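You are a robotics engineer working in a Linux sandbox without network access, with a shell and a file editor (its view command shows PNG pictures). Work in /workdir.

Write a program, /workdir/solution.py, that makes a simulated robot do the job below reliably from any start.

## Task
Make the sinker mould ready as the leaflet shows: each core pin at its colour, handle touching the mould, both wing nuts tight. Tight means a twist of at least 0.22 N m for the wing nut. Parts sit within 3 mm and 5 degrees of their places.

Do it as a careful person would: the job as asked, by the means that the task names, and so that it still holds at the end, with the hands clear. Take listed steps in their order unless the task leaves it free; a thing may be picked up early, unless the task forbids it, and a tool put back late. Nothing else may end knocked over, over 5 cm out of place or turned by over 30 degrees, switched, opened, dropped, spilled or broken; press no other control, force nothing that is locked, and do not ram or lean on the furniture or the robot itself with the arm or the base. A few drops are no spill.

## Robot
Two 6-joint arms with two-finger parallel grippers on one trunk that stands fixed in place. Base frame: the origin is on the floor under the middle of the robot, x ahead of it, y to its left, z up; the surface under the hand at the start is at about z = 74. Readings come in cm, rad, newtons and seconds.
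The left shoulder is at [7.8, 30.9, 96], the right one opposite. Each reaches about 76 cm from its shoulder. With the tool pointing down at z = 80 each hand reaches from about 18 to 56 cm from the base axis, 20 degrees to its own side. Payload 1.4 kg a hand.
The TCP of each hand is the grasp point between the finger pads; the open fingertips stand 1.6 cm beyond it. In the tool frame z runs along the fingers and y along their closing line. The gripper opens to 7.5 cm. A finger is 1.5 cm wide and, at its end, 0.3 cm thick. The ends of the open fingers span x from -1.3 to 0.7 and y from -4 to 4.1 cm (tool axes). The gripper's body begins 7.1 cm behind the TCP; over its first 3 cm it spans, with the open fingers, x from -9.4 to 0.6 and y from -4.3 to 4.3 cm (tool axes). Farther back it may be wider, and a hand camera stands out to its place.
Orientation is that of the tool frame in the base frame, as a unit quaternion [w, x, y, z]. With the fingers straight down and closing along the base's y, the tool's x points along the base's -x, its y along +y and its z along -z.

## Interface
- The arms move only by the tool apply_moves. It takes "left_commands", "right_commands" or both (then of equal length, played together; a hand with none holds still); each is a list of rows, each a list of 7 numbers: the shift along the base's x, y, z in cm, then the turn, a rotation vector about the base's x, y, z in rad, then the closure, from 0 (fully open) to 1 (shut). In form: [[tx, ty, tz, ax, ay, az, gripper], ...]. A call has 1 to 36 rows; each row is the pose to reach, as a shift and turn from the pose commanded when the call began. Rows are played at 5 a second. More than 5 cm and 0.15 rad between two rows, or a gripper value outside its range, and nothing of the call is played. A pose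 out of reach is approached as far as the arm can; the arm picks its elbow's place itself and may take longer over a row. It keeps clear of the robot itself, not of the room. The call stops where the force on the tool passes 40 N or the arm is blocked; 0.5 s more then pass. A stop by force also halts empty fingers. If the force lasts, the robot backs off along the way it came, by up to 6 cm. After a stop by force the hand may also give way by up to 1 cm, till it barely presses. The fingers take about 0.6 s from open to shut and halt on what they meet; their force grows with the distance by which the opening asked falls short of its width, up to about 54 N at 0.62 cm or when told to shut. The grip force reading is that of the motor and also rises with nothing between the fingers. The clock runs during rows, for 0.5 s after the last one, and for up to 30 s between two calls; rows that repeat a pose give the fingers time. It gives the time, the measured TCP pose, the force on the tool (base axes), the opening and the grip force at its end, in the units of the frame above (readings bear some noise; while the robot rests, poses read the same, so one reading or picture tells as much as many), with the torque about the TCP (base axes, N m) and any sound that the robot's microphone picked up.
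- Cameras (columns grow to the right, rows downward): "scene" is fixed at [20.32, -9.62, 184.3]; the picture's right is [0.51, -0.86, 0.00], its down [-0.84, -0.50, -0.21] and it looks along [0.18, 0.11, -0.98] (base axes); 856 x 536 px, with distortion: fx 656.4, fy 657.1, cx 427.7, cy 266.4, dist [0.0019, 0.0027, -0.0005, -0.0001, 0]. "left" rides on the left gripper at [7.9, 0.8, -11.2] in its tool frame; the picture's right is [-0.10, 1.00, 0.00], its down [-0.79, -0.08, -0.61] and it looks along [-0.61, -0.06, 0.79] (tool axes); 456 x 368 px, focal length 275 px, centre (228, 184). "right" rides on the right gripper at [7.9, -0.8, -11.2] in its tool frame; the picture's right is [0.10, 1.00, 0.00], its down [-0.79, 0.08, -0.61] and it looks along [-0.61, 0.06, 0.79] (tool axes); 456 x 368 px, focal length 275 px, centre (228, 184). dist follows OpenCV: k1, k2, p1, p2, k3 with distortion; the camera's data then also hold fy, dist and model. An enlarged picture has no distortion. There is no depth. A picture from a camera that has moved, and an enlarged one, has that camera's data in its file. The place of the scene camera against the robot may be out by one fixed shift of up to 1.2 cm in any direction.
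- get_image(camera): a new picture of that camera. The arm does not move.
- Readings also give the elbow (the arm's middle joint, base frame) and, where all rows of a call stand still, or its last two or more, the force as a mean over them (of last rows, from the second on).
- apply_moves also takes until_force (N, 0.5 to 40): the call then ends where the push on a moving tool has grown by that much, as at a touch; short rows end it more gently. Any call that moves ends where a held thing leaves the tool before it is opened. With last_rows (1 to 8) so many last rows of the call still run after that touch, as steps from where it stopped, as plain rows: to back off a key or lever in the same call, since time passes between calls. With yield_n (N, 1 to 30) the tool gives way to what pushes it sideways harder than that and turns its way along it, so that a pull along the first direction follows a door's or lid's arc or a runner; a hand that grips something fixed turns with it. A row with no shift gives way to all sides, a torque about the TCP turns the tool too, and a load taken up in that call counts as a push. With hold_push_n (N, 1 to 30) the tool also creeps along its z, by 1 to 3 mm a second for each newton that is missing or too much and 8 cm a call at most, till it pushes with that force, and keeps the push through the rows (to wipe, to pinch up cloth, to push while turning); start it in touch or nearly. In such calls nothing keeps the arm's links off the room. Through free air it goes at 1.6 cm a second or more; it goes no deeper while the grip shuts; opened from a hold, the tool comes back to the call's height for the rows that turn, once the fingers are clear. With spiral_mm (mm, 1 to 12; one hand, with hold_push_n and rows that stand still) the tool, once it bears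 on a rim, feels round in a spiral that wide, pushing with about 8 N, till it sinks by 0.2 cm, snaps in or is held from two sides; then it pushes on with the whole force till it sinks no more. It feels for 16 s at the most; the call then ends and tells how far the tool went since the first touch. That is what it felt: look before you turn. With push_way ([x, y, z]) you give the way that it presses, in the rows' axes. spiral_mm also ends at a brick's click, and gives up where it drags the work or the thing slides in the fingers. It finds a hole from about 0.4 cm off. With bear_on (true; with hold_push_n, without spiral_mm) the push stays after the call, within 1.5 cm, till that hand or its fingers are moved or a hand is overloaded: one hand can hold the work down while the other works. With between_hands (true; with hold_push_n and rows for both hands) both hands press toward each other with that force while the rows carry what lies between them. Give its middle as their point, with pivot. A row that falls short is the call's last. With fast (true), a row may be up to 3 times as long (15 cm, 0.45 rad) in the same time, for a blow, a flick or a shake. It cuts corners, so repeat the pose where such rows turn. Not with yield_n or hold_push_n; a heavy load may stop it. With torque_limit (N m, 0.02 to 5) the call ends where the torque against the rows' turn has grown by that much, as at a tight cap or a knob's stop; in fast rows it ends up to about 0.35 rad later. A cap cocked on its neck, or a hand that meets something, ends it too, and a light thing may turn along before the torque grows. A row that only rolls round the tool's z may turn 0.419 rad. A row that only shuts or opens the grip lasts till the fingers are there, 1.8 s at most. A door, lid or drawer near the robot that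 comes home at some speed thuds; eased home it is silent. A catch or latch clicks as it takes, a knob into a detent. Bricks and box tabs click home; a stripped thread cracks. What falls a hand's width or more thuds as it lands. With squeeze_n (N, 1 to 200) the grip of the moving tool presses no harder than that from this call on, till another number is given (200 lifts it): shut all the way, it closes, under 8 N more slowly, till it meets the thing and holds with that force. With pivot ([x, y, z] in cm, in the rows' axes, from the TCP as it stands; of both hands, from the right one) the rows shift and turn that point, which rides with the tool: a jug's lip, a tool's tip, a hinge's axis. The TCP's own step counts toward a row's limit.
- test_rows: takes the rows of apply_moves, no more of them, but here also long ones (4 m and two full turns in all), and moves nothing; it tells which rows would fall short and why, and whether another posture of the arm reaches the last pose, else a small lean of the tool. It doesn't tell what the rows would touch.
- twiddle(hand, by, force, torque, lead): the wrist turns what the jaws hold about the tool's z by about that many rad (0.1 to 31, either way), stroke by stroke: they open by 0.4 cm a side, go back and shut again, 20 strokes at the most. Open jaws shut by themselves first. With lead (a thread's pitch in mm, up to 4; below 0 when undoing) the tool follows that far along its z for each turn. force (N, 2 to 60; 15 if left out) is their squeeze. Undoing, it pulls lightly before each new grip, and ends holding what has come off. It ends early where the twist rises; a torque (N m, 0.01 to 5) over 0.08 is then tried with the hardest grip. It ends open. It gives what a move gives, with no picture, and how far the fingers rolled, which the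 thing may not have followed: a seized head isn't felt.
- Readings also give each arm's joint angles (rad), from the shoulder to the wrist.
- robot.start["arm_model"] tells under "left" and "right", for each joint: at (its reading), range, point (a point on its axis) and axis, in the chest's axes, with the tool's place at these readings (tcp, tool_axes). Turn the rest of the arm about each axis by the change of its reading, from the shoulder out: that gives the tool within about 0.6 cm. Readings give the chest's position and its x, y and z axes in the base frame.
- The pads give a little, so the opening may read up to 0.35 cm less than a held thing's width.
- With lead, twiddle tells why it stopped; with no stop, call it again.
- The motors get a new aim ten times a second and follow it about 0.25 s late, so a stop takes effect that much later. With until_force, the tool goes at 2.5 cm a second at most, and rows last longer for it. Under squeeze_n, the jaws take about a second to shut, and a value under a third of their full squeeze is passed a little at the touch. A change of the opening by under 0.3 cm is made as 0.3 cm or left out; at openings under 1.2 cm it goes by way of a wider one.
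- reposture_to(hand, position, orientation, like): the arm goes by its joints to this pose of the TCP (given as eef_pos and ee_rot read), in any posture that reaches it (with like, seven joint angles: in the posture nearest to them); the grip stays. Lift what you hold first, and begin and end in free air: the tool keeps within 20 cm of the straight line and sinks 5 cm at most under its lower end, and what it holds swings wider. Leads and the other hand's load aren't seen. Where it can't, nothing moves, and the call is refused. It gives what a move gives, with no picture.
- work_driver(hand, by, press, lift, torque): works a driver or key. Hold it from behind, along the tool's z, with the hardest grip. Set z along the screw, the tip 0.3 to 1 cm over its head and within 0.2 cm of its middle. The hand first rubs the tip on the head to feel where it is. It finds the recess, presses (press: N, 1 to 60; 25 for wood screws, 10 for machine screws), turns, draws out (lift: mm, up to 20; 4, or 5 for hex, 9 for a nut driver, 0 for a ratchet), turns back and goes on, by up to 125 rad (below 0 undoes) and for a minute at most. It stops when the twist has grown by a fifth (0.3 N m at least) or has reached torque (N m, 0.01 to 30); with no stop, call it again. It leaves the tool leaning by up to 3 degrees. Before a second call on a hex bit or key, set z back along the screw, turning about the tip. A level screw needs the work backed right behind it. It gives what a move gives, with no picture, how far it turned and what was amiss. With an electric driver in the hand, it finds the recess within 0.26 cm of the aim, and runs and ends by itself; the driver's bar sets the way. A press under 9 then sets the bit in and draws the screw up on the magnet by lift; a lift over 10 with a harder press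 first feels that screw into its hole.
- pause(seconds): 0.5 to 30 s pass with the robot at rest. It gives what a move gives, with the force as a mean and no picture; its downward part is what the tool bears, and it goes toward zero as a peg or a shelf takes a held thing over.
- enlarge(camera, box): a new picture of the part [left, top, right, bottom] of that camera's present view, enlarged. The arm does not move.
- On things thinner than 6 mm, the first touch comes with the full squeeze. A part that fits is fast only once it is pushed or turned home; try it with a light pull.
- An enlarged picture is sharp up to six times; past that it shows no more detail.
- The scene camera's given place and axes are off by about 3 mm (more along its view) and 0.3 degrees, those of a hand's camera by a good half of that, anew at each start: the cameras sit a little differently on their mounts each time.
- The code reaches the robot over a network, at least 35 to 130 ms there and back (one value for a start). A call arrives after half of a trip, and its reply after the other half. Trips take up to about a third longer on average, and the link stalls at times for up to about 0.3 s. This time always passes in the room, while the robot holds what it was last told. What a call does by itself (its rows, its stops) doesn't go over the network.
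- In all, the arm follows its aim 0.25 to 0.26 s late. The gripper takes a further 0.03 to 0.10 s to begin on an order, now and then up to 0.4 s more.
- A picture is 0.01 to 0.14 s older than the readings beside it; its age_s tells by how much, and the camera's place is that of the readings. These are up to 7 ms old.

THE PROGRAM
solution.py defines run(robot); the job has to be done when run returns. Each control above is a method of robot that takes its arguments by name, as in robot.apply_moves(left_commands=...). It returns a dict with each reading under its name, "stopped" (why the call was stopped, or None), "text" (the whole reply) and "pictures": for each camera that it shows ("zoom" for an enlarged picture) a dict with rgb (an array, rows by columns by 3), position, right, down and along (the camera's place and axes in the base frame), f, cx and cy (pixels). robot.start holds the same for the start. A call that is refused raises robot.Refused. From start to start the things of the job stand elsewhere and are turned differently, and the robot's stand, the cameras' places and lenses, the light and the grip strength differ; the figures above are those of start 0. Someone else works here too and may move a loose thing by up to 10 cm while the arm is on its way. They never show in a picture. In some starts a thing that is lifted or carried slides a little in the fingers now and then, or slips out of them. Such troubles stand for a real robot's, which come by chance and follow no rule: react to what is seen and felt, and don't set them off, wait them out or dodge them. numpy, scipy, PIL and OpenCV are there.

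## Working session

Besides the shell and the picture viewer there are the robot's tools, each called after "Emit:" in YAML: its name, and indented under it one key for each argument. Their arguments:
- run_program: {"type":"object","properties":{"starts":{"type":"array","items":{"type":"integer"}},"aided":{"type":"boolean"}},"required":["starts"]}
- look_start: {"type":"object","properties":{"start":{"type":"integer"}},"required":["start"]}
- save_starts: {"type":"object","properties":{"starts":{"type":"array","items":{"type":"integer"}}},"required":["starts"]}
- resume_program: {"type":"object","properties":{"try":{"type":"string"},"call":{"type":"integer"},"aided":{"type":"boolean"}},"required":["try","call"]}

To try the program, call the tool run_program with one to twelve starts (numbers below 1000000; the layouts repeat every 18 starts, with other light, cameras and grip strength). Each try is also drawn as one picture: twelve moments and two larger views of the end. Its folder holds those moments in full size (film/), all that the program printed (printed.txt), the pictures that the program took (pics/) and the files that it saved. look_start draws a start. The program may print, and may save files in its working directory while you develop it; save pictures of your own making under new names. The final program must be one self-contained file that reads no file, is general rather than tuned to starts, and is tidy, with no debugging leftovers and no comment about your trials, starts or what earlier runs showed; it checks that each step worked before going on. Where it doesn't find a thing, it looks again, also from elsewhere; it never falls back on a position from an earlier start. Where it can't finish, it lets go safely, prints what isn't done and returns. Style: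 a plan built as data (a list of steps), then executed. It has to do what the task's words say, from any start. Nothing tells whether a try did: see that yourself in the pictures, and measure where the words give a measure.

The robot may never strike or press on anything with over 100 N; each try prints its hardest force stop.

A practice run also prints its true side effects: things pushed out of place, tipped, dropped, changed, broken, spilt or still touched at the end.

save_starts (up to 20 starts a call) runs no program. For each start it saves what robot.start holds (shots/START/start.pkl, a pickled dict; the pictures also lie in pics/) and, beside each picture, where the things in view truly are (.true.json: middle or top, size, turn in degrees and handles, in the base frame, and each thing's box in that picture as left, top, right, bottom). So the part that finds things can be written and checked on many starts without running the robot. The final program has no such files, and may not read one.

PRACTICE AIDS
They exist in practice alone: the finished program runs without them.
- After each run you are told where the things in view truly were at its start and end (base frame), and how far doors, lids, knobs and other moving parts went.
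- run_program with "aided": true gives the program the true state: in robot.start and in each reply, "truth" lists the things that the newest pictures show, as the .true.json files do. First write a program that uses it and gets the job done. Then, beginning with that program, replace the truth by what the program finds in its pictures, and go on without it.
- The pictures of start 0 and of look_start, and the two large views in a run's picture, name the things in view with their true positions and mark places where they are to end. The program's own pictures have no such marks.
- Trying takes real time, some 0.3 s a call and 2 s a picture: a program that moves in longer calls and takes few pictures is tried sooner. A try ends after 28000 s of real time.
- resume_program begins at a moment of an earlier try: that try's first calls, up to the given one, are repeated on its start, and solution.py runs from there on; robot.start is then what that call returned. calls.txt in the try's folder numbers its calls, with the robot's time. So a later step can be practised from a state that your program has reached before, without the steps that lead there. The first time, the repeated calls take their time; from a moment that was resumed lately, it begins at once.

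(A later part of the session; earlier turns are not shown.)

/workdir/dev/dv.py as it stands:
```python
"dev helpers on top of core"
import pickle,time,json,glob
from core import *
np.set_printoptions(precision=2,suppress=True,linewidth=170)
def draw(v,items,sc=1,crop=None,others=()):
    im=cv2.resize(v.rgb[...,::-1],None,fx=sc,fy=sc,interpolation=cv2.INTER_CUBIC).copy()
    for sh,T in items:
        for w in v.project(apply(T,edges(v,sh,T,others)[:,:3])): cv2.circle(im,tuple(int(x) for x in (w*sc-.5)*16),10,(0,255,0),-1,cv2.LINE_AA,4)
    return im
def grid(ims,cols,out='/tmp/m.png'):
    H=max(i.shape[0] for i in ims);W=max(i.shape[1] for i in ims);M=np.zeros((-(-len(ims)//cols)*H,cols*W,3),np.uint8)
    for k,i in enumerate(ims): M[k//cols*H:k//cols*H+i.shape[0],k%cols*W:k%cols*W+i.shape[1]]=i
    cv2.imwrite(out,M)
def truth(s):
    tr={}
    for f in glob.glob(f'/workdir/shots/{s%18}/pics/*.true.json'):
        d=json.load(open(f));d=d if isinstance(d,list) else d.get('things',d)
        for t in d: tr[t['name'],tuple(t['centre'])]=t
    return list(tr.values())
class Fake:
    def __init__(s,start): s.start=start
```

```bash
cd /workdir/dev; cat p95_job.py xr.py; cat S L
```

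```text
# ---------------------------------------------------------------- the job

# A step: the part that it is about, that part's seat in the mould's frame, the method that gets it there,
# and the titles of the earlier steps whose parts it covers.
Step = namedtuple('Step', 'title part seat method covers', defaults=[()])

# How a part goes in: the heights over its seat at which it enters, is surely in, and is let go;
# then the height from which it is lowered, and the tolerances there across (cm) and in its turn (degrees).
Entry = namedtuple('Entry', 'meets caught released approach')
ENTRIES = {'dowel': Entry(1.6, 0.95, 0.8, (0.35, 0.05, 1.5)),
           'top': Entry(STUD_TOP, STUD_TOP - 0.8, 0.6, (0.5, 0.06, (1, 1, 0.3))),
           'washer': Entry(1.9, 1.25, 1.0, (0.35, 0.06, 2)),
           'nut': Entry(0.8, 0.2, 0.0, (0.35, 0.06, 2))}
GONE = np.full(6, 99.0)


class Job(Fitter):
    """Carries out steps, and keeps track of which of them hold."""

    def __init__(self, robot):
        super().__init__(robot)
        self.plan, self.done = [], {}

    # The methods of the steps.

    def bring(self, step, rise):
        """Brings the step's part over its seat, and gives the arm, the seat as the part is turned, and the opening to let go."""
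        alike = SPINS if step.part == 'nut' else KINDS[step.part].alike
        move = self.fetch(step.part, [self.mould.T @ shifted(step.seat, rise * EZ) @ turn for turn in alike])
        return move.arm, shifted(inv(self.mould.T) @ move.goal, -rise * EZ), move.release

    def hover(self, arm, goal):
        self.travel(arm, self.mould.T @ goal @ inv(self.held))

    def put_on(self, step):
        """Lets a part down into its hole or over its studs."""
        entry = ENTRIES[step.part]
        arm, seat, opening = self.bring(step, entry.released)
        self.hover(arm, shifted(seat, (entry.meets + 2.5) * EZ))
        point = seat[:3, 3] * (1, 1, 0) + EZ * (0 if step.part == 'dowel' else STUD_TOP)
        self.engage(arm, shifted(seat, entry.meets * EZ), point, entry.meets - entry.caught, entry.approach)
        if step.part == 'top':
            self.sink(arm, shifted(seat, entry.released * EZ))
        if step.part == 'nut':
            seat = flat(*seat[:3, 3], yaw_of(self.placed(arm)))
        self.leave(arm, step, seat, opening)
        if step.part == 'top':
            self.press(vec(0, -1.2, TOP_THICK), 8)

    def lay_in(self, step):
        """Lays a pin in its groove and slides it in."""
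        arm, seat, opening = self.bring(step, 0)
        self.hover(arm, shifted(seat, 2.5 * EZ))
        self.align(arm, shifted(seat, -0.3 * EY), seat[:3, 3] * (1, 0, 0), 0.45, 0.05, (2, 2, 0.6))
        arm.feel(2)
        arm.feel(1.5, 1.5)
        self.slide_in(arm, seat)
        self.leave(arm, step, seat, opening)

    def slide_in(self, arm, seat):
        """Pushes the pin in the hand along its groove till its handle touches the mould."""
        for force in (3, 4, 6):
            arm.push(self.mould.T[:3, :3] @ vec(0, force, -1))
            self.watch(arm, seat[:3, 3])
            if self.placed(arm)[1, 3] > seat[1, 3] - 0.1:
                return

    def tighten(self, step):
        nut = self.done[step.covers[-1]]
        self.screw_down(nut, self.mould.T @ step.seat)
        self.done[step.title] = nut

    def leave(self, arm, step, seat, opening):
        """Lets go of the step's part on its seat."""
        part = self.holding
        self.let_go(arm, opening)
        part.put(self.mould, self.mould.T @ seat, spread_of(0.03, 0.5))
        part.home, self.done[step.title] = True, part

    # Checks and repairs.

    def miss(self, arm, part):
        """How far a part is off its seat, as a nudge in the mould's axes, seen from where the arm last looked.

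        It is GONE if the part does not show where it should, and None if too little of that place shows."""
        view, others = self.close_up(arm, part)
        if part.name == 'dowel' and any(other.name == 'top' for other in self.done.values()):
            end = apply(part.T, [0.25 * spin[:3, 0] + 1.4 * EZ * np.sign(part.T[2, 2]) for spin in SPINS])
            if not view.inside(view.project(end)).all() or arm.gripper()[0].blocks(arm.tool(), view.camera[:3, 3], end, 0.2).any():
                return None
            return np.zeros(6) if paint_at(view, end) == 'yellow' else GONE
        if len(edges(view, part.shape, part.T, others)) < (350 if part.name == 'top' else 45):
            return None
        if part.name == 'nut':
            return np.zeros(6) if self.read_nut(arm, part) and part.local[2, 3] < STUD_TOP - 0.5 else GONE
        leeway = spread_of((0.04, 0.4, 0.08) if part.kind.name == 'pin' else (0.04, 0.04, 0.4), 4, self.mould.T)
        seen = sight(view, others, part.shape, part.T, leeway + self.mould.doubt(arm, part.middle()), 0.6)
        return turned_by(self.mould.T).T @ gap(seen.T, part.T) if seen.quality > (0.45 if part.name == 'washer' else 0.6) else GONE

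    def inspect(self, part):
        """The part's miss, looked at again from other sides while it seems to be off its seat."""
        misses = []
        for bearing in (None, 0, 30, -30):
            if bearing is not None:
                self.go_and_see(part.middle(), 30 if part.name == 'top' else 20, bearing)
            miss = self.miss(self.active, part) if self.active else None
            if miss is not None:
                if seated(part, miss):
                    return miss
                misses.append(miss)
        return min(misses, key=norm, default=np.zeros(6))

    def mend(self, part, miss):
        """Pushes a pin or the top home if it is just short of its seat. Tells whether it was."""
        if part.name == 'top' and norm(miss[:2]) < 0.4 and miss[2] < 1.4:
            self.look(self.press(vec(np.clip(-300 * miss[4], -6, 6), np.clip(30 * miss[3], -1.7, 1.7), TOP_THICK), 14))
            return True
        if part.kind.name != 'pin' or max(abs(miss[0]), abs(miss[2])) > 0.2 or abs(miss[1]) > 1.5:
            return False
        seat, pose = part.local, shifted(part.T, self.mould.T[:3, 1] * miss[1])
        move = best_move(list(self.arms.values()), part.kind, pose, lambda held: [(pose, 0)], self.obstacles(part))
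        if move:
            part.put(self.mould, pose, spread_of((0.04, 0.15, 0.04), 1, self.mould.T))
            try:
                self.grasp(part, move)
                self.slide_in(move.arm, seat)
                self.let_go(move.arm, move.release)
            except Trouble:
                self.recover()
            part.put(self.mould, self.mould.T @ seat, spread_of(0.03, 0.5))
            self.look(move.arm)
        return move is not None

    def review(self, titles):
        """Makes sure that the parts of these steps are on their seats."""
        if self.active and titles:
            self.look(self.active)
        for title in titles:
            part = self.done[title]
            miss = self.inspect(part)
            for _ in range(2):
                if not seated(part, miss) and self.mend(part, miss):
                    miss = self.inspect(part)
            if not seated(part, miss / 2):
                self.done = {title: other for title, other in self.done.items() if other is not part}
                self.lose(part)
                self.recognise(vec(*self.last_seen[:2], self.floor_under(self.last_seen)), [part.name])
                raise Trouble('not as it should be: ' + title)

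    def uncover(self, step):
        """Takes off what has been put over a step's seat."""
        for later in reversed(self.plan):
            if later.title in self.done and step.title in later.covers:
                part = self.done[later.title]
                if part.name == 'nut' and part.local[2, 3] < 2.3:
                    raise Trouble('the nut over it is screwed on')
                self.uncover(later)
                spot, kind = self.free_spots(part)[0], part.kind
                goals = functools.partial(set_downs, kind, kind.rests[0], spot, part.T)
                move = best_move(list(self.arms.values()), kind, part.T, goals, self.obstacles(part))
                if move is None:
                    raise Trouble('the %s over it cannot be taken off' % part.name)
                part.home = False
                del self.done[later.title]
                self.pick(part, move)
                self.set_down(move.arm, move.goal, move.release, at_rest(kind, kind.rests[0], move.goal, spot))

    # The run.

    def carry_out(self, plan):
        """Does the first step that does not hold, till all do or one keeps failing."""
        self.plan, troubles = plan, Counter()
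        while True:
            step = next((step for step in plan if step.title not in self.done), None)
            try:
                if step is None:
                    return self.review([step.title for step in plan if step.part != 'dowel'])
                if troubles[step.title] == 2:
                    self.check_fixtures()
                self.uncover(step)
                self.review(step.covers)
                step.method(self, step)
                self.review([step.title, *step.covers])
            except Trouble as trouble:
                title = step.title if step else 'last look'
                print('%s: %s' % (title, trouble))
                troubles[title] += 1
                self.recover()
                if troubles[title] > 6:
                    return


def seated(part, miss):
    if part.kind.name == 'pin':
        return miss[1] > -0.1 and norm(miss[:3]) < 0.2 and norm(miss[[3, 5]]) < rad(2.5)
    shift, tilt = {'top': (0.14, 2), 'washer': (0.4, 12)}.get(part.name, (0.2, 4))
    return norm(miss[:3]) < shift and norm(miss[3:5]) < rad(tilt)


def make_plan(colours):
    """The leaflet's steps, for the colours of the labels from left to right."""
    dowels = [Step(side + ' dowel in its hole', 'dowel', frame(HOLES[side] - 0.2 * EZ), Job.put_on) for side in SIDE]
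    pins = [Step('%s pin in groove %d' % (colour, i + 1), colour + ' pin', frame((GROOVES[i], -2.8, 0), turn_between(EZ, EY)), Job.lay_in)
            for i, colour in enumerate(colours)]
    top = [Step('top on the mould', 'top', frame(), Job.put_on, [step.title for step in dowels + pins])]
    washers = [Step(side + ' washer on its stud', 'washer', frame(STUDS[side] + 1.6 * EZ), Job.put_on, [top[0].title])
               for side in SIDE]
    nuts = [Step(side + ' nut on its stud', 'nut', frame(STUDS[side] + 2.5 * EZ), Job.put_on, [washer.title])
            for side, washer in zip(SIDE, washers)]
    tight = [Step(side + ' nut tight', 'nut', frame(STUDS[side] + 1.8 * EZ), Job.tighten, [*nut.covers, nut.title])
             for side, nut in zip(SIDE, nuts)]
    return dowels + pins + top + washers + nuts + tight


def run(robot):
    job, plan = Job(robot), None
    for _ in range(2):
        try:
            plan = plan or make_plan(job.take_stock())
        except Trouble as trouble:
            print('looking over the bench: %s' % trouble)
            job.recover()
    if plan:
        job.carry_out(plan)
    for arm in job.arms.values():
        with contextlib.suppress(Trouble):
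            job.park(arm)
    undone = [step.title for step in plan if step.title not in job.done] if plan else ['the whole job']
    print('Not done: ' + '; '.join(undone) if undone else 'The mould is ready.')
exec(open('/workdir/dev/common.py').read())
print=log
def trace(cls,name,after=lambda s,r,*a:'',before=None):
    f=getattr(cls,name)
    def g(s,*a,**k):
        if before:log('>',name,before(s,*a))
        t=time.process_time()
        try:r=f(s,*a,**k)
        except Trouble as e:log('X',name,repr(e));raise
        log('<',name,after(s,r,*a),'cpu %.0f'%(time.process_time()-t) if time.process_time()-t>3 else '');return r
    setattr(cls,name,g)
def key(p):return p.name.split()[0]
def held(s,arm):return f"{where(s,arm)} {[t for t in tru(key(s.holding)) if norm(vec(*t[0])-s.placed(arm)[:3,3])<3.5]}" if s.holding else ''
def pose(p):return p and f'{p.name} {p.middle().round(1)} tilt {deg(tilt_of(p.T)):.0f} yaw {deg(yaw_of(p.T)):.0f}'
trace(Job,'plan_route',lambda s,r,*a:f'{pose(r[0])} {mv(r[1].move)} goal lean {deg(tilt_of(r[1].move.goal@inv(r[0].T)@r[1].move.pick@FLIP)):.0f} stop {None if r[1].stop is None else r[1].stop[:3,3]}')
trace(Job,'pick',lambda s,r,p,m:f'w {m.arm.width} held {s.held[:3,3]} vs plan {gap(s.held,inv(m.pick)@STATE["pT"])}',lambda s,p,m:STATE.update(pT=p.T) or '')
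trace(Job,'align',lambda s,r,arm,*a:held(s,arm))
trace(Job,'touched',lambda s,r,arm,pt,sunk:f'sunk {sunk:.2f} '+held(s,arm))
trace(Job,'engage',lambda s,r,arm,*a:held(s,arm))
trace(Job,'sink',lambda s,r,arm,*a:held(s,arm))
trace(Job,'set_down',lambda s,r,*a:[pose(p) for p in s.parts if not p.home and p.middle()[0]<45 and p.middle()[2]<75.6 and abs(p.middle()[1])<28])
trace(Job,'press',lambda s,r,*a:tru('top'))
trace(Job,'miss',lambda s,r,arm,p:f'{p.name} {None if r is None else "GONE" if r is GONE else str(r[:3])+str(np.degrees(r[3:]).round(1))} {[t for t in tru(key(p)) if norm(vec(*t[0])-p.local[:3,3])<2.2]}')
trace(Job,'take_hub',lambda s,r,w,n,e:f'{w.arm.hand} {deg(r):.0f} deg lean {deg(tilt_of(w.arm.tool()@FLIP)):.0f} w {w.arm.width} z {n.local[2,3]:.2f} yaw {deg(yaw_of(n.local))%180:.0f} {[t for t in tru("nut") if t[0][0]*n.local[0,3]>0]}')
trace(Job,'turn_nut',lambda s,r,a,*x:f'{r} T {a.torque} {tru("nut") if r else ""}')
trace(Job,'take_stock',lambda s,r:f'{r}\n   '+'\n   '.join(pose(p) for p in s.parts if 'pin' not in p.name))
for n in('check_fixtures','recover','put_aside','mend','locate'):
    if hasattr(Job,n):trace(Job,n,lambda s,r,*a:r)
_unc=Job.uncover
def uncover(s,step):
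    if not s.holding and step is next(x for x in s.plan if x.title not in s.done):save(s,'before '+step.title)
    return _unc(s,step)
Job.uncover=uncover
_run,_Job,_stock=run,Job,Job.take_stock
def take_stock(s):
    if not getattr(s,'colours',None):s.colours=_stock(s)
    return s.colours
Job.take_stock=take_stock
def run(robot):
    global Job
    hook(robot)
    if robot.start['time_s']>0:
        B=load(robot,_Job,'/workdir/runs/'+open('/workdir/dev/resume.txt').read().strip())
        class M(type):
            def __call__(c,r):return B
        Job=M('Job',(_Job,),{})
    try:_run(robot)
    except Exception:builtins.print(traceback.format_exc()[-300:]);log(traceback.format_exc())
    finish();LOG.flush()
    L=open('log.txt').read().split('\n');builtins.print('\n'.join([l[:150] for l in L if '] X ' in l][:0]+[l[:150] for l in L[-2:]]))
#!/usr/bin/env python
"S run: one line a step, with the troubles"
import sys,glob,re
for d in sorted(glob.glob(f'/workdir/runs/{sys.argv[1]}*')):
    out=[];last=None;cnt={}
    def flush():
        if cnt:out.append('('+','.join(f'{k}{v}' for k,v in cnt.items())+')');cnt.clear()
    for l in open(d+'/log.txt'):
        m=re.match(r'\[(\d+) (\d+)s\] (.*)',l)
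        if not m:
            if 'Error' in l:out.append('\n  '+l.strip())
            continue
        n,t,x=m.groups()
        if x.startswith('CHECKPOINT'):
            flush();w=x.split()[2:];out.append(f"{n}:{w[-1] if 'groove' in x else w[0][0]+w[1][0]+('T' if 'tight' in x else '')}")
        elif x.startswith('< '):
            k=x.split()[1]
            if k in('touched','set_down','press','mend','take_hub','check_fixtures','put_aside'):cnt[k[:5]]=cnt.get(k[:5],0)+1
        elif x.startswith('recognise'):cnt['rec']=cnt.get('rec',0)+1
        elif x.startswith('SURPRISE'):cnt['SURP']=cnt.get('SURP',0)+1
        elif x.startswith('  !'):
            if 'torque' in x:cnt['tq']=cnt.get('tq',0)+1
            else:flush();out.append(f'\n  {n} {x[4:110]}\n  ')
        elif not x.startswith(('  ','>','X ')):flush();out.append(f'\n  {n} {x[:140]}\n  ')
    flush();print('==',d.split('/')[-1],f'{n} calls {t}s\n  '+re.sub(r'\n\s*\n','\n',' '.join(out)).rstrip())
#!/bin/bash
# L run-number [from-call] [to-call] [filter]: condensed log
f=$(ls -d /workdir/runs/$1* | head -1)/log.txt
awk -v a=${2:-0} -v b=${3:-99999} '{if(match($0,/^\[[0-9]+/))n=substr($0,2,RLENGTH-1)+0; if(n>=a&&n<=b)print}' $f | grep -v -E "${4:-  (fix|sight)|> pick}" | cut -c1-${W:-190}
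```

```bash
cd /workdir/dev; cat common.py ck.py t6.py tr.py ed.py; nproc; free -g; ls /workdir/runs | tail; ls /workdir/shots | head -40
```

```text
import pickle,time,traceback
np.set_printoptions(precision=2,suppress=True,linewidth=170)
exec(open('/workdir/dev/dbg.py').read())
def stock(B,right=True):
    for a in B.arms.values(): a.resync();B.park(a)
    for h,F in(('right',(B.mould,B.clamp_board)),('left',(B.pin_board,))):
        a=B.arms[h];P=B.survey(a,SURVEY)
        for f in F:
            ok=B.locate(f,a,P);log(f.name,ok,f.T[:2,3],round(deg(yaw_of(f.T)),1));B.calibrate(a,f)
        if h=='right': B.labels=B.read_labels();B.stock_clamps()
        else: B.calibrate(a,B.mould);B.stock_pins()
    B.hunt('dowel',2,B.pin_board.T[:3,3]);B.hunt('nut',2,B.clamp_board.T[:3,3])
    for p in B.parts:log(p.name,p.middle().round(1),round(deg(tilt_of(p.T))),round(deg(yaw_of(p.T))))
class Pk(pickle.Pickler):
    def persistent_id(s,o):
        if o is STATE.get('robot'):return 'robot'
        return CONST.get(id(o))
def consts():
    c={'MOULD':MOULD,'PB':PIN_BOARD,'CB':CLAMP_BOARD}
    for k,v in KINDS.items():c['k'+k]=v;c['s'+k]=v.shape
    return c
CONST={id(v):k for k,v in consts().items()}
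def save(B,tag=''):
    STATE['robot']=B.robot;V=[(a,a.__dict__.pop('wide',0),a.__dict__.pop('views',0),a.__dict__.pop('reply')) for a in B.arms.values()]
    Pk(open(f"ck{STATE['calls']}.pkl",'wb')).dump((B.__dict__|{'arms':{h:a.__dict__ for h,a in B.arms.items()}},B.active and B.active.hand) if 0 else plain(B));log('CHECKPOINT',tag)
    for a,w,v,r in V:a.wide,a.views,a.reply=w,v,r
def plain(B):
    fx=list(B.fixtures)
    return dict(x=B.belief.x,P=B.belief.P,arms={h:{k:v for k,v in a.__dict__.items() if k not in('robot','belief')} for h,a in B.arms.items()},
      parts=[dict(p.__dict__,anchor=fx.index(p.anchor)) for p in B.parts],active=B.active and B.active.hand,holding=B.holding and B.parts.index(B.holding),
      rest={k:v for k,v in B.__dict__.items() if k not in('robot','belief','arms','mould','pin_board','clamp_board','fixtures','parts','active','holding','done','plan')},calls=STATE['calls'],done={t:B.parts.index(p) for t,p in getattr(B,'done',{}).items()})
def load(robot,cls,f):
    class U(pickle.Unpickler):
        def persistent_load(s,k):return consts()[k]
    d=U(open(f,'rb')).load();st=robot.start;robot.start=pickle.load(open('/workdir/shots/0/start.pkl','rb'));B=cls(robot);robot.start=st
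    B.belief.x,B.belief.P=d['x'],d['P'];STATE['calls']=d['calls']
    for h,a in B.arms.items():a.__dict__.update(d['arms'][h])
    for f in B.fixtures:f.found=True
    for q in d['parts']:
        p=Part.__new__(Part);p.__dict__.update(q);p.anchor=B.fixtures[q['anchor']];B.parts.append(p)
    B.active=B.arms.get(d['active']);B.holding=None if d['holding'] is None else B.parts[d['holding']];B.__dict__.update(d['rest']);B.done={t:B.parts[i] for t,i in d.get('done',{}).items()}
    return B
def tru(name,B=None,near=None):
    "true centre in the true mould frame"
    if not STATE['truth0']:return ''
    tr=STATE['truth'];m=([t for t in tr if t['name']=='sinker mould'] or [STATE['mould']])[0];M=flat(*m['centre'][:2],77,rad(m['yaw']))@frame((0,2.1,0))
    return [(apply(inv(M),t['centre']).round(2).tolist(),t['tilt'],round(t['yaw']-m['yaw'])) for t in tr if name in t['name'] and norm(apply(inv(M),t['centre']))<16]
def mv(m): return m and f'{m.arm.hand} cost {m.cost:.1f} lean {deg(tilt_of(m.pick@FLIP)):.0f} w {m.width:.1f} open {m.opening:.1f} rel {m.release:.1f} goal lean {deg(tilt_of(m.goal@inv(inv(m.pick)@m.part)@FLIP)) if 0 else 0}'
def where(B,a): 
    T=inv(B.mould.T)@a.tool()@B.held;return f'{T[:3,3]} z-axis {T[:3,2]} F {a.force}'
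"ck.get(run,call) -> Job from a checkpoint, with the current core.py"
import glob,pickle,os,tempfile,__main__
os.chdir(tempfile.mkdtemp())
exec(open('/workdir/dev/core.py').read(),__main__.__dict__);exec(open('/workdir/dev/common.py').read(),__main__.__dict__)
class Fake:
    start=None
    class Refused(Exception):pass
def get(run,call):return __main__.load(Fake(),__main__.Job,glob.glob(f'/workdir/runs/{run}*')[0]+f'/ck{call}.pkl')
from dv import *
import sys
def setup(s):
    B=Hands(Fake(pickle.load(open('../shots/0/start.pkl','rb'))));tr=truth(s);g=lambda n:[t for t in tr if t['name']==n]
    miss=[]
    for f,n,off in((B.mould,'sinker mould',2.1),(B.pin_board,'pin board',0),(B.clamp_board,'clamp board',0)):
        t=(g(n) or [dict(centre={13:(59,19),16:(47,25),17:(51,27),15:(56,30)}[s],yaw=-90)])[0];f.forget(flat(*t['centre'][:2],f.z,rad(t['yaw']))@frame((0,off,0)));f.found=True
    for sl,c in zip(SLOTS,['yellow','red','blue','blue','yellow','red']):B.add_part(c+' pin',B.pin_board.T@sl,np.eye(6))
    B.add_part('top',B.clamp_board.T@TOP_REST,np.eye(6))
    for at in WASHER_PEGS:B.add_part('washer',B.clamp_board.T@frame(at),np.eye(6))
    for t in g('brass dowel'):B.add_part('dowel',frame(t['centre'],rot(EZ*rad(t['yaw']))@rot(EX*rad(t['tilt']))),np.eye(6))
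    for t in g('wing nut'):
        R=rot(EZ*rad(t['yaw']))@rot(EX*rad(t['tilt']));T=frame(vec(*t['centre'])-R[:,2]*.95,R);lo=apply(T,NUT.points)[:,2].min()
        B.add_part('nut',shifted(T,max(0,74-lo)*EZ),np.eye(6))
    return B
if __name__=='__main__':
  for s in map(int,sys.argv[1:]):
    B=setup(s);M=B.mould.T;out=[];t0=time.time()
    steps=[('dowel',frame(HOLES[k]+.6*EZ),-.8) for k in SIDE]+[(c+' pin',frame((x,-2.8,0),turn_between(EZ,EY)),0) for x,c in zip(GROOVES,'blue red yellow red blue yellow'.split())]+[('top',frame(.8*EZ),-.8)]+[('washer',frame(STUDS[k]+2.6*EZ),-1) for k in SIDE]+[('nut',frame(STUDS[k]+2.5*EZ),0) for k in SIDE]
    for n,seat,dz in steps:
        seats=[M@seat@S for S in(SPINS if n=='nut' else KINDS[n].alike)];o=n.split()[-1][0].upper()+':'
        if not B.loose(n):out.append(o+'?');continue
        try:
            for k in range(4):
                p,r=B.plan_route(n,seats);m=r.move;T=m.goal@inv(p.T)@m.pick
                o+=f"{m.arm.hand[0]}{m.cost:.0f}({deg(tilt_of(m.pick@FLIP)):.0f},{deg(tilt_of(T@FLIP)):.0f})"+('t' if m.width>4 and n=='nut' else '')
                if r.stop is None:break
                p.put(p.anchor,r.stop,p.spread);o+='>'
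        except Trouble as e:o+='FAIL';p=B.loose(n)[0]
        p.put(B.mould,shifted(M@seat,dz*EZ),p.spread);p.home=True;out.append(o)
    print(s,' '.join(out),f'{time.time()-t0:.0f}s',flush=True)
"tr.py run from to name: readings and truth by call"
import pickle,sys,glob
R=pickle.load(open(glob.glob(f'/workdir/runs/{sys.argv[1]}*')[0]+'/rec.pkl','rb'));last=None
for i in range(int(sys.argv[2]),int(sys.argv[3])+1):
    n,k,r=R[i-1]
    if n!='apply_moves':continue
    h='right' if 'right_commands' in k else 'left';t=[(t['centre'],t['yaw'],t['tilt']) for t in r.get('truth') or [] if sys.argv[4] in t['name']]
    print(i,h[0],len(k[h+'_commands']),r[h+'_eef_pos'],r[h+'_gripper_width'],r[h+'_gripper_force'],r[h+'_force'],t if t!=last else '');last=t
def sub(f,a,b,n=1):
    f='/workdir/dev/'+f;s=open(f).read();assert a in s,(f,a);open(f,'w').write(s.replace(a,b,n))
def cut(f,a,b,new):
    "replace from a up to (not including) b"
    f='/workdir/dev/'+f;s=open(f).read();i=s.index(a);j=s.index(b,i+1) if b else len(s);open(f,'w').write(s[:i]+new+s[j:])
2
               total        used        free      shared  buff/cache   available
Mem:               3           0           3           0           0           3
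Swap:              0           0           0
022_start14
023_start14
024_start14
025_start14
026_start0
026_start1
027_start0
027_start15
027_start2
027_start8
0
1
10
11
12
13
14
15
16
17
2
3
4
5
6
7
8
9
```

```bash
cd /workdir/dev; ./S 027
```

```text
== 027_start0 1521 calls 1065s
  (rec3) 106:ld 
  129 left dowel in its hole: the dowel has shifted in the fingers
   (set_d1,put_a1) 142:ld 
  174 left dowel in its hole: the dowel has shifted in the fingers
   (set_d1,put_a1,check1) 194:ld (touch1) 286:rd 364:1 423:2 465:3 508:4 556:5 607:6 661:to (touch2,press1) 784:lw 837:rw 890:ln 
  898 left nut on its stud: the nut is not where it was
   902:ln (set_d1) 983:rn (rec1) 1054:lnT (take_14,tq2) 1250:rnT (take_14,tq2) 
  1521 The mould is ready.
== 027_start15 1540 calls 1239s
  (rec3) 106:ld 177:rd 248:1 298:2 346:3 414:4 466:5 511:6 590:to 
  625 apply_moves stopped in row 4 (right hand): the held thing left the tool; the commanded pose is now the mea
  625 top on the mould: stopped in row 4 (right hand): the held thing left the tool; the commanded pose is now the measured one
   629:to (rec13) 
  768 top on the mould: a top could not be found
   (check1) 779:to (rec14) 
  924 top on the mould: a top could not be found
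   928:to (rec13) 
  1072 top on the mould: a top could not be found
   1076:to (rec14) 
  1226 top on the mould: a top could not be found
   1230:to (rec13) 
  1374 top on the mould: a top could not be found
   1378:to (rec15) 
  1534 top on the mould: a top could not be found
  1540 Not done: top on the mould; left washer on its stud; right washer on its stud; left nut on its stud; right nut on its stud; left nut tight;
== 027_start2 2000 calls 1286s
  (rec3) 106:ld 172:rd 220:1 280:2 334:3 390:4 438:5 482:6 (mend2,rec1) 
  581 yellow pin in groove 6: not as it should be: yellow pin in groove 6
   585:6 643:to 
  684 apply_moves stopped in row 5 (right hand): the held thing left the tool; the commanded pose is now the mea
  684 top on the mould: stopped in row 5 (right hand): the held thing left the tool; the commanded pose is now the measured one
   688:to (rec2,set_d1,touch1,press3,mend2) 
  867 top on the mould: not as it should be: top on the mould
   (check1) 879:to (press1,mend1) 1050:lw 1112:rw 1165:ln 1219:rn 1279:lnT (take_20,tq2) 1599:rnT (take_14,tq2,mend4) 
  2000 The mould is ready.
== 027_start8 2526 calls 1560s
  (rec3) 114:ld 169:rd 206:1 259:2 295:3 358:4 402:5 453:6 493:to 
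  508 top on the mould: neither arm can bring the top to its place
   512:to 
  527 top on the mould: neither arm can bring the top to its place
   (check1) 538:to (set_d1) 
  579 top on the mould: the top is not where it was
   583:to (rec11) 
  708 apply_moves stopped in row 9 (left hand): the held thing left the tool; the commanded pose is now the meas
  708 top on the mould: stopped in row 9 (left hand): the held thing left the tool; the commanded pose is now the measured one
   712:to (rec1,set_d1,touch10) 
  1297 top on the mould: the top would not go on
   (set_d1,put_a1) 1311:to (touch10) 
  1924 top on the mould: the top would not go on
   (set_d1,put_a1) 1943:to (touch10) 
  2505 top on the mould: the top would not go on
   (set_d1,put_a1) 
  2526 Not done: top on the mould; left washer on its stud; right washer on its stud; left nut on its stud; right nut on its stud; left nut tight;
```

```bash
cd /workdir/dev; ./L 027_start15 588 632 'xxxx' | cut -c1-230; ./r tr.py 027_start15 612 628 top; echo; ./L 027_start2 643 690 '  (fix|sight)'; ./r tr.py 027_start2 668 686 top
```

```text
[589 374s]   fix mould left q 0.97 n 374 [-0.04 -0.13  0.06] [-0.17 -0.04 -0.05]
[590 374s]   sight q 0.87 n 45 [ 0.01 -0.01  0.01] [-0.3  0.5  0.3] sd [0.1  0.03 0.08]
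[590 374s] < miss yellow pin [0.01 0.01 0.01][-0.4 -0.4  0.3] [([7.57, -1.24, 0.0], 9, 0)] 
[590 374s] CHECKPOINT before top on the mould
[591 375s]   fix mould left q 0.95 n 361 [-0.01 -0.01  0.  ] [-0.06  0.01  0.02]
[592 375s] < miss dowel None [([-9.74, 1.66, -0.2], 0, 35)] 
[594 376s]   fix mould left q 0.96 n 281 [-0.19 -0.11 -0.08] [ 0.04  0.18 -0.14]
[595 377s]   sight q 1.00 n 72 [ 0.01  0.02 -0.03] [ 0.2  0.5 -0. ] sd [0.06 0.02 0.05]
[595 377s] < miss dowel [-0.02  0.01 -0.03][-0.5  0.2 -0. ] [([-9.74, 1.66, -0.2], 0, 35)] 
[596 377s]   sight q 0.76 n 55 [ 0.  0. -0.] [-0.1 -0.4 -0.3] sd [0.03 0.05 0.03]
[596 377s] < miss dowel [-0.  0. -0.][ 0.4 -0.1 -0.3] [([9.88, 1.65, -0.2], 0, 106)] 
[597 377s]   sight q 0.86 n 77 [-0.01 -0.    0.01] [-0.2  0.5 -0.5] sd [0.06 0.04 0.07]
[597 377s] < miss blue pin [ 0.   -0.01  0.01][-0.5 -0.2 -0.5] [([-7.44, -1.16, 0.0], 0, 0)] 
[598 378s]   sight q 0.85 n 61 [-0.03  0.    0.  ] [-0.3  1.3 -0.6] sd [0.05 0.05 0.06]
[598 378s] < miss red pin [-0.   -0.03  0.  ][-1.3 -0.4 -0.6] [([-4.44, -1.15, 0.0], 0, 0)] 
[599 378s]   sight q 0.91 n 94 [-0.06 -0.01  0.04] [ 0.9  1.1 -0.7] sd [0.04 0.05 0.05]
[599 378s] < miss yellow pin [ 0.01 -0.06  0.04][-1.2  0.8 -0.7] [([-1.43, -1.15, 0.0], 0, 0)] 
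[600 378s]   sight q 0.82 n 72 [-0.02  0.01 -0.02] [ 0.2  1.4 -2.5] sd [0.04 0.05 0.04]
[600 378s] < miss red pin [-0.01 -0.02 -0.02][-1.4  0.1 -2.5] [([1.47, -1.15, 0.0], 0, -1)] 
[602 379s]   fix mould left q 0.92 n 328 [0.23 0.2  0.11] [-0.09 -0.19  0.31]
[603 380s]   sight q 0.82 n 47 [ 0.06  0.08 -0.06] [ 0.2  1.  -1. ] sd [0.07 0.04 0.08]
[603 380s] < miss red pin [-0.08  0.05 -0.06][-1.   0.1 -1. ] [([1.47, -1.15, 0.0], 0, -1)] 
[604 380s]   sight q 0.83 n 58 [ 0.08  0.02 -0.03] [ 0.  -0.2  0.5] sd [0.06 0.04 0.07]
[604 380s] < miss blue pin [-0.02  0.07 -0.03][0.2 0.  0.5] [([4.57, -1.24, 0.0], 0, 0)] 
[605 380s]   sight q 0.86 n 55 [ 0.09  0.02 -0.03] [ 0.2  1.  -0.8] sd [0.05 0.05 0.06]
[605 380s] < miss yellow pin [-0.02  0.08 -0.03][-1.   0.2 -0.8] [([7.57, -1.24, 0.0], 9, 0)] 
[605 381s] < plan_route top [ 62.3 -29.1  76.9] tilt 0 yaw -89 right cost 4.9 lean 28 w 5.8 open 7.5 rel 6.6 goal lean 0 goal lean 28 stop None 
[605 381s] > pick 
[608 384s]   fix clamp board right q 1.00 n 42 [-0.02 -0.04 -0.03] [-0.07  0.07 -0.06]
[608 384s]   sight q 0.92 n 257 [ 0.05 -0.16 -0.05] [-0.1 -0.  -0.3] sd [0.01 0.05 0.05]
[616 387s]   fix clamp board right none 37
[616 387s]   fix mould right q 1.00 n 120 [-0.04 -0.03 -0.05] [0.05 0.08 0.06]
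[616 387s]   sight q 0.94 n 266 [0.04 0.12 0.03] [ 0.1 -0.   0.4] sd [0.01 0.05 0.04]
[618 388s]   fix clamp board right none 28
[618 388s]   fix mould right q 1.00 n 80 [ 0.05 -0.06 -0.09] [ 0.02  0.04 -0.02]
[618 388s]   sight q 0.95 n 294 [-0.01  0.02  0.03] [-0.   0.   0.1] sd [0.01 0.04 0.03]
[624 391s]   fix clamp board right none 30
[624 391s]   fix mould right q 1.00 n 69 [ 0.02 -0.03 -0.03] [ 0.    0.02 -0.05]
[624 391s]   sight q 0.93 n 283 [0.02 0.02 0.01] [-0.  -0.1  1.8] sd [0.02 0.01 0.04]
[624 391s]   sight q 0.92 n 281 [0.02 0.02 0.01] [-0.1 -0.1  1.8] sd [0.03 0.01 0.05]
[624 391s] < pick w 5.72 held [0.47 0.19 1.79] vs plan [-0.04  0.02 -0.05  0.   -0.01  0.03] 
[625 392s]   ! apply_moves stopped in row 4 (right hand): the held thing left the tool; the commanded pose is now the measured one
[625 392s] top on the mould: stopped in row 4 (right hand): the held thing left the tool; the commanded pose is now the measured one
[629 393s] < recover None 
[629 393s] CHECKPOINT before top on the mould
[630 394s]   fix clamp board right q 1.00 n 57 [0.11 0.11 0.06] [ 0.09 -0.17 -0.01]
[630 394s]   fix mould right q 0.91 n 231 [ 0.03 -0.02  0.02] [0.06 0.01 0.01]
[630 394s]   fix pin board right q 0.83 n 95 [-0.05  0.02  0.09] [ 0.09 -0.05  0.03]
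[631 394s] < miss dowel None [([-9.74, 1.66, -0.2], 0, 35)] 
612 r 3 [62.3, -28.91, 80.29] 7.5 0.1 [9.8, -1.2, -0.2] [([63.5, -28.5, 76.9], -89.0, 0)]
613 r 3 [62.24, -28.95, 80.18] 7.5 0.0 [-3.4, -0.7, -0.4] 
614 r 3 [62.32, -29.0, 80.26] 7.5 0.0 [4.0, -1.0, 0.4] 
615 r 3 [62.39, -29.03, 80.85] 7.5 0.1 [1.9, 0.0, -0.2] 
617 r 6 [62.95, -29.06, 78.71] 7.5 0.1 [-0.3, 0.5, 1.0] 
619 r 3 [62.8, -28.94, 78.26] 7.5 0.0 [0.3, -0.5, 0.2] 
620 r 3 [62.93, -28.94, 78.3] 7.5 0.0 [-4.9, 1.0, -0.9] 
621 r 3 [63.04, -28.89, 78.33] 7.5 0.0 [0.0, -0.2, -0.5] 
622 r 3 [63.04, -28.87, 78.32] 5.72 56.0 [-0.8, -0.6, 0.3] 
623 r 9 [63.2, -28.94, 81.5] 5.72 55.7 [6.8, -1.1, -5.4] [([63.6, -28.5, 79.8], -89.0, 0)]
625 r 16 [65.03, -24.88, 90.31] 0.0 30.9 [-3.8, -0.6, -1.3] [([69.3, -28.4, 75.8], -90.0, 24)]
626 r 1 [65.03, -24.87, 90.31] 0.0 30.4 [-4.6, -1.2, -1.2] 
627 r 3 [65.23, -24.83, 90.79] 1.4 0.1 [0.6, 0.8, 0.0] 
628 r 8 [63.82, -25.01, 93.59] 1.4 0.0 [10.9, 0.8, 2.6] 

[643 393s] < miss yellow pin [-0.03 -0.03  0.01][-1.3  0.2 -0. ] [([7.45, -1.18, 0.0], 3, -1)] 
[643 393s] CHECKPOINT before top on the mould
[645 393s] < miss dowel [-0.04 -0.05  0.02][-0.5 -0.5  1.7] [([-9.79, 1.73, -0.2], 0, 179)] 
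[646 394s] < miss dowel None [([9.87, 1.6, -0.2], 0, -19)] 
[649 396s] < miss dowel [ 0.05  0.01 -0.19][-1.   0.  -0.2] [([9.87, 1.6, -0.2], 0, -19)] 
[652 397s] < miss dowel [ 0.   -0.01 -0.26][-1.1 -0.8  0.7] [([9.87, 1.6, -0.2], 0, -19)] 
[655 399s] < miss dowel [ 0.12 -0.01 -0.07][-0.6  0.6  0.4] [([9.87, 1.6, -0.2], 0, -19)] 
[656 399s] < miss blue pin None [([-7.49, -1.12, 0.0], 0, 0)] 
[659 401s] < miss blue pin [ 0.03  0.04 -0.03][-0.2 -0.1  0.5] [([-7.49, -1.12, 0.0], 0, 0)] 
[660 401s] < miss red pin [ 0.05  0.03 -0.03][-1.4  0.8  0.6] [([-4.48, -1.11, 0.0], 0, 0)] 
[661 401s] < miss yellow pin [ 0.08 -0.01 -0.02][-1.8  0.4  0.8] [([-1.47, -1.1, 0.0], 0, 0)] 
[662 401s] < miss red pin None [([1.54, -1.19, 0.0], 0, 1)] 
[665 403s] < miss red pin [ 0.01 -0.03 -0.01][-0.7  0.3  1.4] [([1.54, -1.19, 0.0], 0, 1)] 
[666 403s] < miss blue pin [ 0.01 -0.03 -0.  ][-0.5  0.5  0.5] [([4.55, -1.18, 0.0], 0, 0)] 
[667 403s] < miss yellow pin [-0.03 -0.05  0.  ][-1.6 -0.3 -0.1] [([7.45, -1.18, 0.0], 3, -1)] 
[667 404s] < plan_route top [ 55.  -35.2  76.9] tilt 0 yaw -77 right cost 3.5 lean 11 w 5.7 open 7.5 rel 7.1 goal lean 0 goal lean 11 stop None 
[667 404s] > pick 
[683 411s] < pick w 5.7 held [0.12 0.12 1.65] vs plan [0.03 0.02 0.09 0.   0.   0.02] 
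[684 412s]   ! apply_moves stopped in row 5 (right hand): the held thing left the tool; the commanded pose is now the measured one
[684 412s] top on the mould: stopped in row 5 (right hand): the held thing left the tool; the commanded pose is now the measured one
[688 414s] < recover None 
[688 414s] CHECKPOINT before top on the mould
[690 414s] < miss dowel None [([-9.79, 1.73, -0.2], 0, 179)] 
668 r 22 [52.83, -36.1, 80.52] 7.5 0.1 [-7.7, 1.6, -1.4] [([53.6, -36.1, 76.9], -79.0, 0)]
670 r 5 [53.46, -36.22, 79.7] 7.5 0.0 [0.7, -0.7, 1.0] 
671 r 3 [53.14, -36.2, 79.11] 7.5 0.0 [-0.3, -0.3, -1.1] 
672 r 3 [53.37, -36.28, 79.69] 7.5 0.1 [-2.6, -0.1, 0.1] 
673 r 3 [53.1, -36.29, 79.65] 7.5 0.1 [-5.8, 1.4, 0.0] 
674 r 3 [53.19, -36.34, 79.68] 7.5 0.0 [-3.3, -0.4, 0.4] 
676 r 6 [53.7, -36.24, 77.87] 7.5 0.1 [-4.4, 0.0, -0.1] 
678 r 3 [53.49, -36.24, 77.1] 7.5 0.1 [-4.1, 0.5, -0.3] 
679 r 3 [53.48, -36.21, 77.18] 7.5 0.1 [-3.5, 0.2, -1.3] 
680 r 3 [53.6, -36.21, 77.4] 7.5 0.0 [-0.7, 0.6, 0.0] 
681 r 3 [53.6, -36.25, 77.39] 5.7 53.7 [-0.3, 0.1, 0.1] 
682 r 9 [53.45, -36.07, 80.55] 5.7 54.1 [-1.5, -0.5, -6.0] [([53.3, -36.1, 79.9], -79.0, 1)]
684 r 16 [56.35, -32.23, 88.58] 0.0 42.0 [9.3, -1.0, 1.8] [([54.4, -36.0, 76.9], -76.0, 0)]
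685 r 1 [56.3, -32.83, 88.46] 0.0 41.4 [9.5, -1.5, 1.9] 
686 r 3 [56.24, -32.84, 88.3] 1.4 0.0 [10.5, -0.3, 2.0] 
```

```bash
cd /workdir/dev; cat dbg.py; cat pc.py; cat rp.py
```

```text
# development hooks: everything verbose goes to log.txt, overlays to ov/
import os,builtins
LOG=open('log.txt','w');T0=time.time();STATE={'calls':0,'ov':0,'truth':[],'rec':[]}
def log(*a): builtins.print(f"[{STATE['calls']} {time.time()-T0:.0f}s]",*a,file=LOG,flush=True)
def hook(robot):
    pickle.dump(robot.start,open('start.pkl','wb'));os.makedirs('ov',exist_ok=True);STATE['truth0']=robot.start.get('truth');STATE['mould']=([t for t in STATE['truth0'] or [] if t['name']=='sinker mould'] or [dict(centre=(50,0),yaw=-90)])[0]
    for name in('apply_moves','get_image','enlarge','reposture_to','pause','twiddle'):
        def wrap_(f,name=name):
            def g(**k):
                r=f(**k);STATE['calls']+=1
                if r.get('truth'):
                    STATE['truth']=r['truth']
                    for t in r['truth']:
                        if t['name']=='sinker mould':STATE['mould']=t
                ex=[l for l in r['text'].split('\n') if l and not l.startswith(('left_','right_','chest','time_s','left joints','right joints'))]
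                if ex and name not in('get_image','enlarge'): log('  !',name,' / '.join(ex)[:300])
                STATE['rec'].append((name,k,{a:b for a,b in r.items() if a not in('text','pictures')}))
                return r
            return g
        setattr(robot,name,wrap_(getattr(robot,name)))
def overlay(views,shape,T,others,tag):
    ims=[]
    for v in views:
        im=v.rgb[...,::-1].copy()
        for w in v.project(apply(T,edges(v,shape,T,others)[:,:3])): cv2.circle(im,tuple(int(x) for x in (w-.5)*16),9,(0,255,0),-1,cv2.LINE_AA,4)
        ims.append(im)
    STATE['ov']+=1;im=np.hstack(ims);cv2.putText(im,f"{STATE['calls']} {tag}",(3,360),0,.5,(0,255,255),1)
    cv2.imwrite(f"ov/{STATE['calls']:04d}_{STATE['ov']:03d}.jpg",im,[cv2.IMWRITE_JPEG_QUALITY,90])
_measure=Fixture.measure
def measure(self,arm,views,others):
    f=_measure(self,arm,views,others)
    if f:
        d=gap(f.T,self.T);log('  fix',self.name,arm.hand,f'q {f.quality:.2f} n {f.count}',d[:3],np.degrees(d[3:]))
        overlay([v.moved(arm.camera()) for v in views],self.shape,f.T,others,f'{self.name} {f.quality:.2f}')
    else:log('  fix',self.name,arm.hand,'none',len(edges(views[0].moved(arm.camera()),self.shape,self.T,others)))
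    return f
Fixture.measure=measure
_loosen=Belief.loosen
def loosen(self,part,sigma):
    if part.stop-part.start==3 and np.max(sigma)<9:log('SURPRISE',part,sigma)
    _loosen(self,part,sigma)
Belief.loosen=loosen
def finish():
    pickle.dump(STATE['rec'],open('rec.pkl','wb'));builtins.print('calls',STATE['calls'],'real %.0f s'%(time.time()-T0),'cpu %.0f'%time.process_time())
_sight=sight
QUIET=[False]
def sight(view,others,shape,T,spread,reach=0.0):
    s=_sight(view,others,shape,T,spread,reach)
    if not QUIET[0]:
        d=gap(s.T,T);log(f'  sight q {s.quality:.2f} n {s.count}',d[:3],np.degrees(d[3:]).round(1),'sd',np.sqrt(np.diag(s.spread))[:3]);overlay([view],shape,s.T,others,f'{s.quality:.2f}')
    return s
_rec=Bench.recognise
def recognise(self,point,names):
    QUIET[0]=True;V=[];z={h:a.zoom for h,a in self.arms.items()}
    for h,a in self.arms.items(): a.zoom=lambda *x,h=h:(V.append(z[h](*x)),V[-1])[1]
    t=time.process_time()
    try:p=_rec(self,point,names)
    finally:
        QUIET[0]=False
        for a in self.arms.values(): del a.zoom
    log('recognise',point,'->',p and (p.name,p.middle(),round(deg(tilt_of(p.T))),round(deg(yaw_of(p.T)))),'cpu %.1f'%(time.process_time()-t))
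    overlay(V,p.shape if p else DOWEL,p.T if p else frame(point),[],p.name if p else 'none')
    return p
Bench.recognise=recognise
def true_parts(B,names=None):
    "compare with truth in the mould's frame"
    tr=STATE['truth'];m=[t for t in tr if t['name']=='sinker mould']
    return [(t['name'],t['centre'],t['yaw'],t['tilt']) for t in tr if not names or any(n in t['name'] for n in names)]
"pc.py run cols call... : montage of the pictures taken at (or just before) these calls"
import glob,cv2,sys,os
from dv import grid
d=glob.glob(f'/workdir/runs/{sys.argv[1]}*')[0];calls=open(d+'/calls.txt').read().split('\n')
P=sorted((f for f in glob.glob(d+'/pics/*.png') if '/000_' not in f),key=lambda f:int(os.path.basename(f).split('_')[0]))
idx=[i+1 for i,l in enumerate(calls) if 'get_image' in l or 'enlarge' in l][-len(P):];ims=[]
for c in sys.argv[3:]:
    if c[0]=='o':im=cv2.imread(sorted(f for f in glob.glob(d+'/ov/*.jpg') if int(os.path.basename(f)[:4])<=int(c[1:]))[-1])[:,-456:].copy()
    else:
        k=max(i for i,x in enumerate(idx) if x<=int(c));im=cv2.imread(P[k]);cv2.putText(im,str(idx[k]),(3,15),0,.5,(0,255,255),1)
    ims.append(im)
grid(ims,int(sys.argv[2]))
"replay: R=Replay(run); ns=R.code() (that run's code); R.go(ns,from_call,to_call). Pictures and replies are the recorded ones."
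import glob,os,json,pickle,cv2,numpy as np,tempfile
class End(BaseException):pass
def pic(f):
    d=json.load(open(f[:-4]+'.json'));d['rgb']=cv2.imread(f)[...,::-1].copy();return d
class Replay:
    class Refused(Exception):pass
    def __init__(s,run):
        s.d=glob.glob(f'/workdir/runs/{run}*')[0];s.rec=pickle.load(open(s.d+'/rec.pkl','rb'))
        P=sorted((f for f in glob.glob(s.d+'/pics/*.png') if '/000_' not in f),key=lambda f:int(os.path.basename(f).split('_')[0]))
        s.files=dict(zip([i for i,r in enumerate(s.rec) if r[0] in('get_image','enlarge')],P));s.i=0;s.end=len(s.rec)
        for n in('apply_moves','get_image','enlarge','reposture_to','pause','twiddle'):setattr(s,n,lambda n=n,**k:s.call(n,k))
    def call(s,n,k):
        if s.i>=s.end or s.rec[s.i][0]!=n:print('replay ends at',s.i,n);raise End
        r=dict(s.rec[s.i][2],text='')
        if s.i in s.files:r['pictures']={k['camera'] if n=='get_image' else 'zoom':pic(s.files[s.i])}
        s.i+=1;return r
    def code(s,f=None):
        os.chdir(tempfile.mkdtemp());ns={'__name__':'__main__'}
        t=open(f or s.d+'/solution.py').read();exec(t,ns);return ns
    def go(s,ns,a=0,b=None):
        s.i=a;s.end=b or len(s.rec);n=int(s.d.split('start')[1]);f=s.d+'/start.pkl'
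        s.start=pickle.load(open(f if os.path.exists(f) else f'/workdir/shots/{n}/start.pkl','rb'))
        if a:s.start=dict(s.start,time_s=1.);open('/workdir/dev/resume.txt','w').write(f'{os.path.basename(s.d)}/ck{a}.pkl')
        if s.rec[0][2].get('truth'):s.start['truth']=s.rec[max(a-1,0)][2]['truth']
        import __main__;__main__.__dict__.update({k:v for k,v in ns.items() if isinstance(v,type)})
        try:ns['run'](s)
        except End:pass
```

```bash
cd /workdir/dev; W=210 ./L 027_start2 688 1050 '  (fix|sight)|> pick|miss (dowel|red|blue|yellow)'
```

```text
[688 414s] < recover None 
[688 414s] CHECKPOINT before top on the mould
[713 431s] recognise [ 57.67 -36.52  75.1 ] -> ('top', array([ 55.84, -35.09,  76.94]), 0, -75) cpu 3.6
[713 433s] < plan_route top [ 55.8 -35.1  76.9] tilt 0 yaw -75 right cost 1.7 lean 0 w 5.6 open 7.5 rel 7.0 goal lean 0 goal lean 0 stop [32. -0. 74.] 
[724 442s] < pick w 5.58 held [-0.28  0.01  1.83] vs plan [-0.28  0.01  0.08  0.    0.01 -0.01] 
[735 450s] < set_down ['top [31.8 -0.2 74.8] tilt 1 yaw -90'] 
[735 450s] < plan_route top [31.8 -0.2 74.8] tilt 1 yaw -90 right cost 2.0 lean 16 w 5.6 open 7.5 rel 7.0 goal lean 0 goal lean 16 stop None 
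[755 459s] < pick w 5.58 held [0.2  0.02 1.75] vs plan [-0.13  0.02 -0.08 -0.   -0.01  0.  ] 
[784 475s] < align [-0.07  0.16  3.74] z-axis [0.01 0.01 1.  ] F [-3.  -0.5 -4.7] [([-0.06, 0.2, 4.6], 0, 0)] 
[790 486s] < touched sunk 0.08 [ 0.41 -0.52  3.3 ] z-axis [0.   0.03 1.  ] F [-3.9 -1.2 -1.4] [([0.29, -0.48, 4.0], 2, 0)] 
[804 492s] < align [-0.08  0.14  3.65] z-axis [ 0.   -0.01  1.  ] F [ 4.5  2.5 -5. ] [([-0.26, 0.19, 4.4], 1, 0)] 
[809 500s] < engage [ 0.17 -0.02  2.01] z-axis [-0.    0.01  1.  ] F [-4.6 -1.4 -3.9] [([0.15, 0.02, 2.8], 1, 0)] 
[812 505s] < sink [ 0.08 -0.02  0.59] z-axis [-0.  0.  1.] F [-9.8 -4.  -1.9] [([-0.04, -0.1, 1.4], 0, 0)] 
[824 514s] < press [([-0.05, 0.0, 1.0], 7, 0)] 
[825 514s] < miss top [ 0.01 -0.04  0.3 ][-6.8  0.3  0.2] [([-0.05, 0.0, 1.0], 7, 0)] 
[827 515s] < miss top [ 0.02 -0.02  0.27][-6.8  0.4  0.1] [([-0.05, 0.0, 1.0], 7, 0)] 
[829 517s] < miss top [-0.02 -0.02  0.27][-6.2  0.3 -0.1] [([-0.05, 0.0, 1.0], 7, 0)] 
[831 518s] < miss top [ 0.03 -0.02  0.23][-7.1  0.1 -0.2] [([-0.05, 0.0, 1.0], 7, 0)] 
[839 525s] < press [([-0.05, 0.1, 1.0], 7, 0)] 
[840 525s] < mend True 
[840 525s] < miss top [-0.01 -0.04  0.24][-6.7  0.3  0. ] [([-0.05, 0.1, 1.0], 7, 0)] 
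[842 526s] < miss top [ 0.01 -0.01  0.28][-6.6  0.2  0.1] [([-0.05, 0.1, 1.0], 7, 0)] 
[844 527s] < miss top [-0.02 -0.02  0.25][-6.2  0.3 -0.1] [([-0.05, 0.1, 1.0], 7, 0)] 
[846 528s] < miss top [ 0.02 -0.02  0.25][-6.9  0.1 -0.1] [([-0.05, 0.1, 1.0], 7, 0)] 
[854 534s] < press [([0.05, 0.11, 1.0], 7, 0)] 
[855 535s] < mend True 
[855 535s] < miss top [ 0.01 -0.05  0.24][-6.6  0.3 -0.1] [([0.05, 0.11, 1.0], 7, 0)] 
[857 536s] < miss top [ 0.02 -0.02  0.24][-6.6  0.2 -0.1] [([0.05, 0.11, 1.0], 7, 0)] 
[859 537s] < miss top [-0.02 -0.02  0.26][-6.1  0.3 -0.1] [([0.05, 0.11, 1.0], 7, 0)] 
[861 538s] < miss top [ 0.03 -0.02  0.23][-6.9  0.1 -0.2] [([0.05, 0.11, 1.0], 7, 0)] 
[867 547s] recognise [52.25 -5.3  77.  ] -> ('top', array([52.3 , -5.35, 77.98]), 7, -93) cpu 4.6
[867 547s] top on the mould: not as it should be: top on the mould
[871 549s] < recover None 
[879 554s] < check_fixtures None 
[879 554s] CHECKPOINT before top on the mould
[921 571s] < plan_route top [52.3 -5.4 78. ] tilt 7 yaw -93 right cost 3.0 lean 14 w 5.6 open 7.5 rel 7.0 goal lean 0 goal lean 12 stop None 
[932 577s] < pick w 5.58 held [-0.17  0.01  1.92] vs plan [ 0.06  0.01  0.09  0.    0.   -0.  ] 
[957 588s] < align [-0.05  0.2   3.93] z-axis [0.01 0.   1.  ] F [ 2.9  0.8 -4.3] [([-0.06, 0.2, 4.7], 0, -1)] 
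[964 604s] < engage [0.14 0.01 2.3 ] z-axis [-0.01  0.03  1.  ] F [-6.2 -0.7 -1.5] [([0.15, 0.02, 3.1], 1, -1)] 
[967 610s] < sink [0.27 0.06 0.32] z-axis [-0.01  0.    1.  ] F [-0.6  0.  -1.8] [([0.05, 0.01, 1.1], 1, 0)] 
[979 618s] < press [([0.05, 0.01, 0.7], 0, 0)] 
[980 619s] < miss top [ 0.03 -0.02 -0.11][ 0.   0.3 -0.1] [([0.05, 0.01, 0.7], 0, 0)] 
[1025 639s] < mend True 
[1050 650s] CHECKPOINT before left washer on its stud
```

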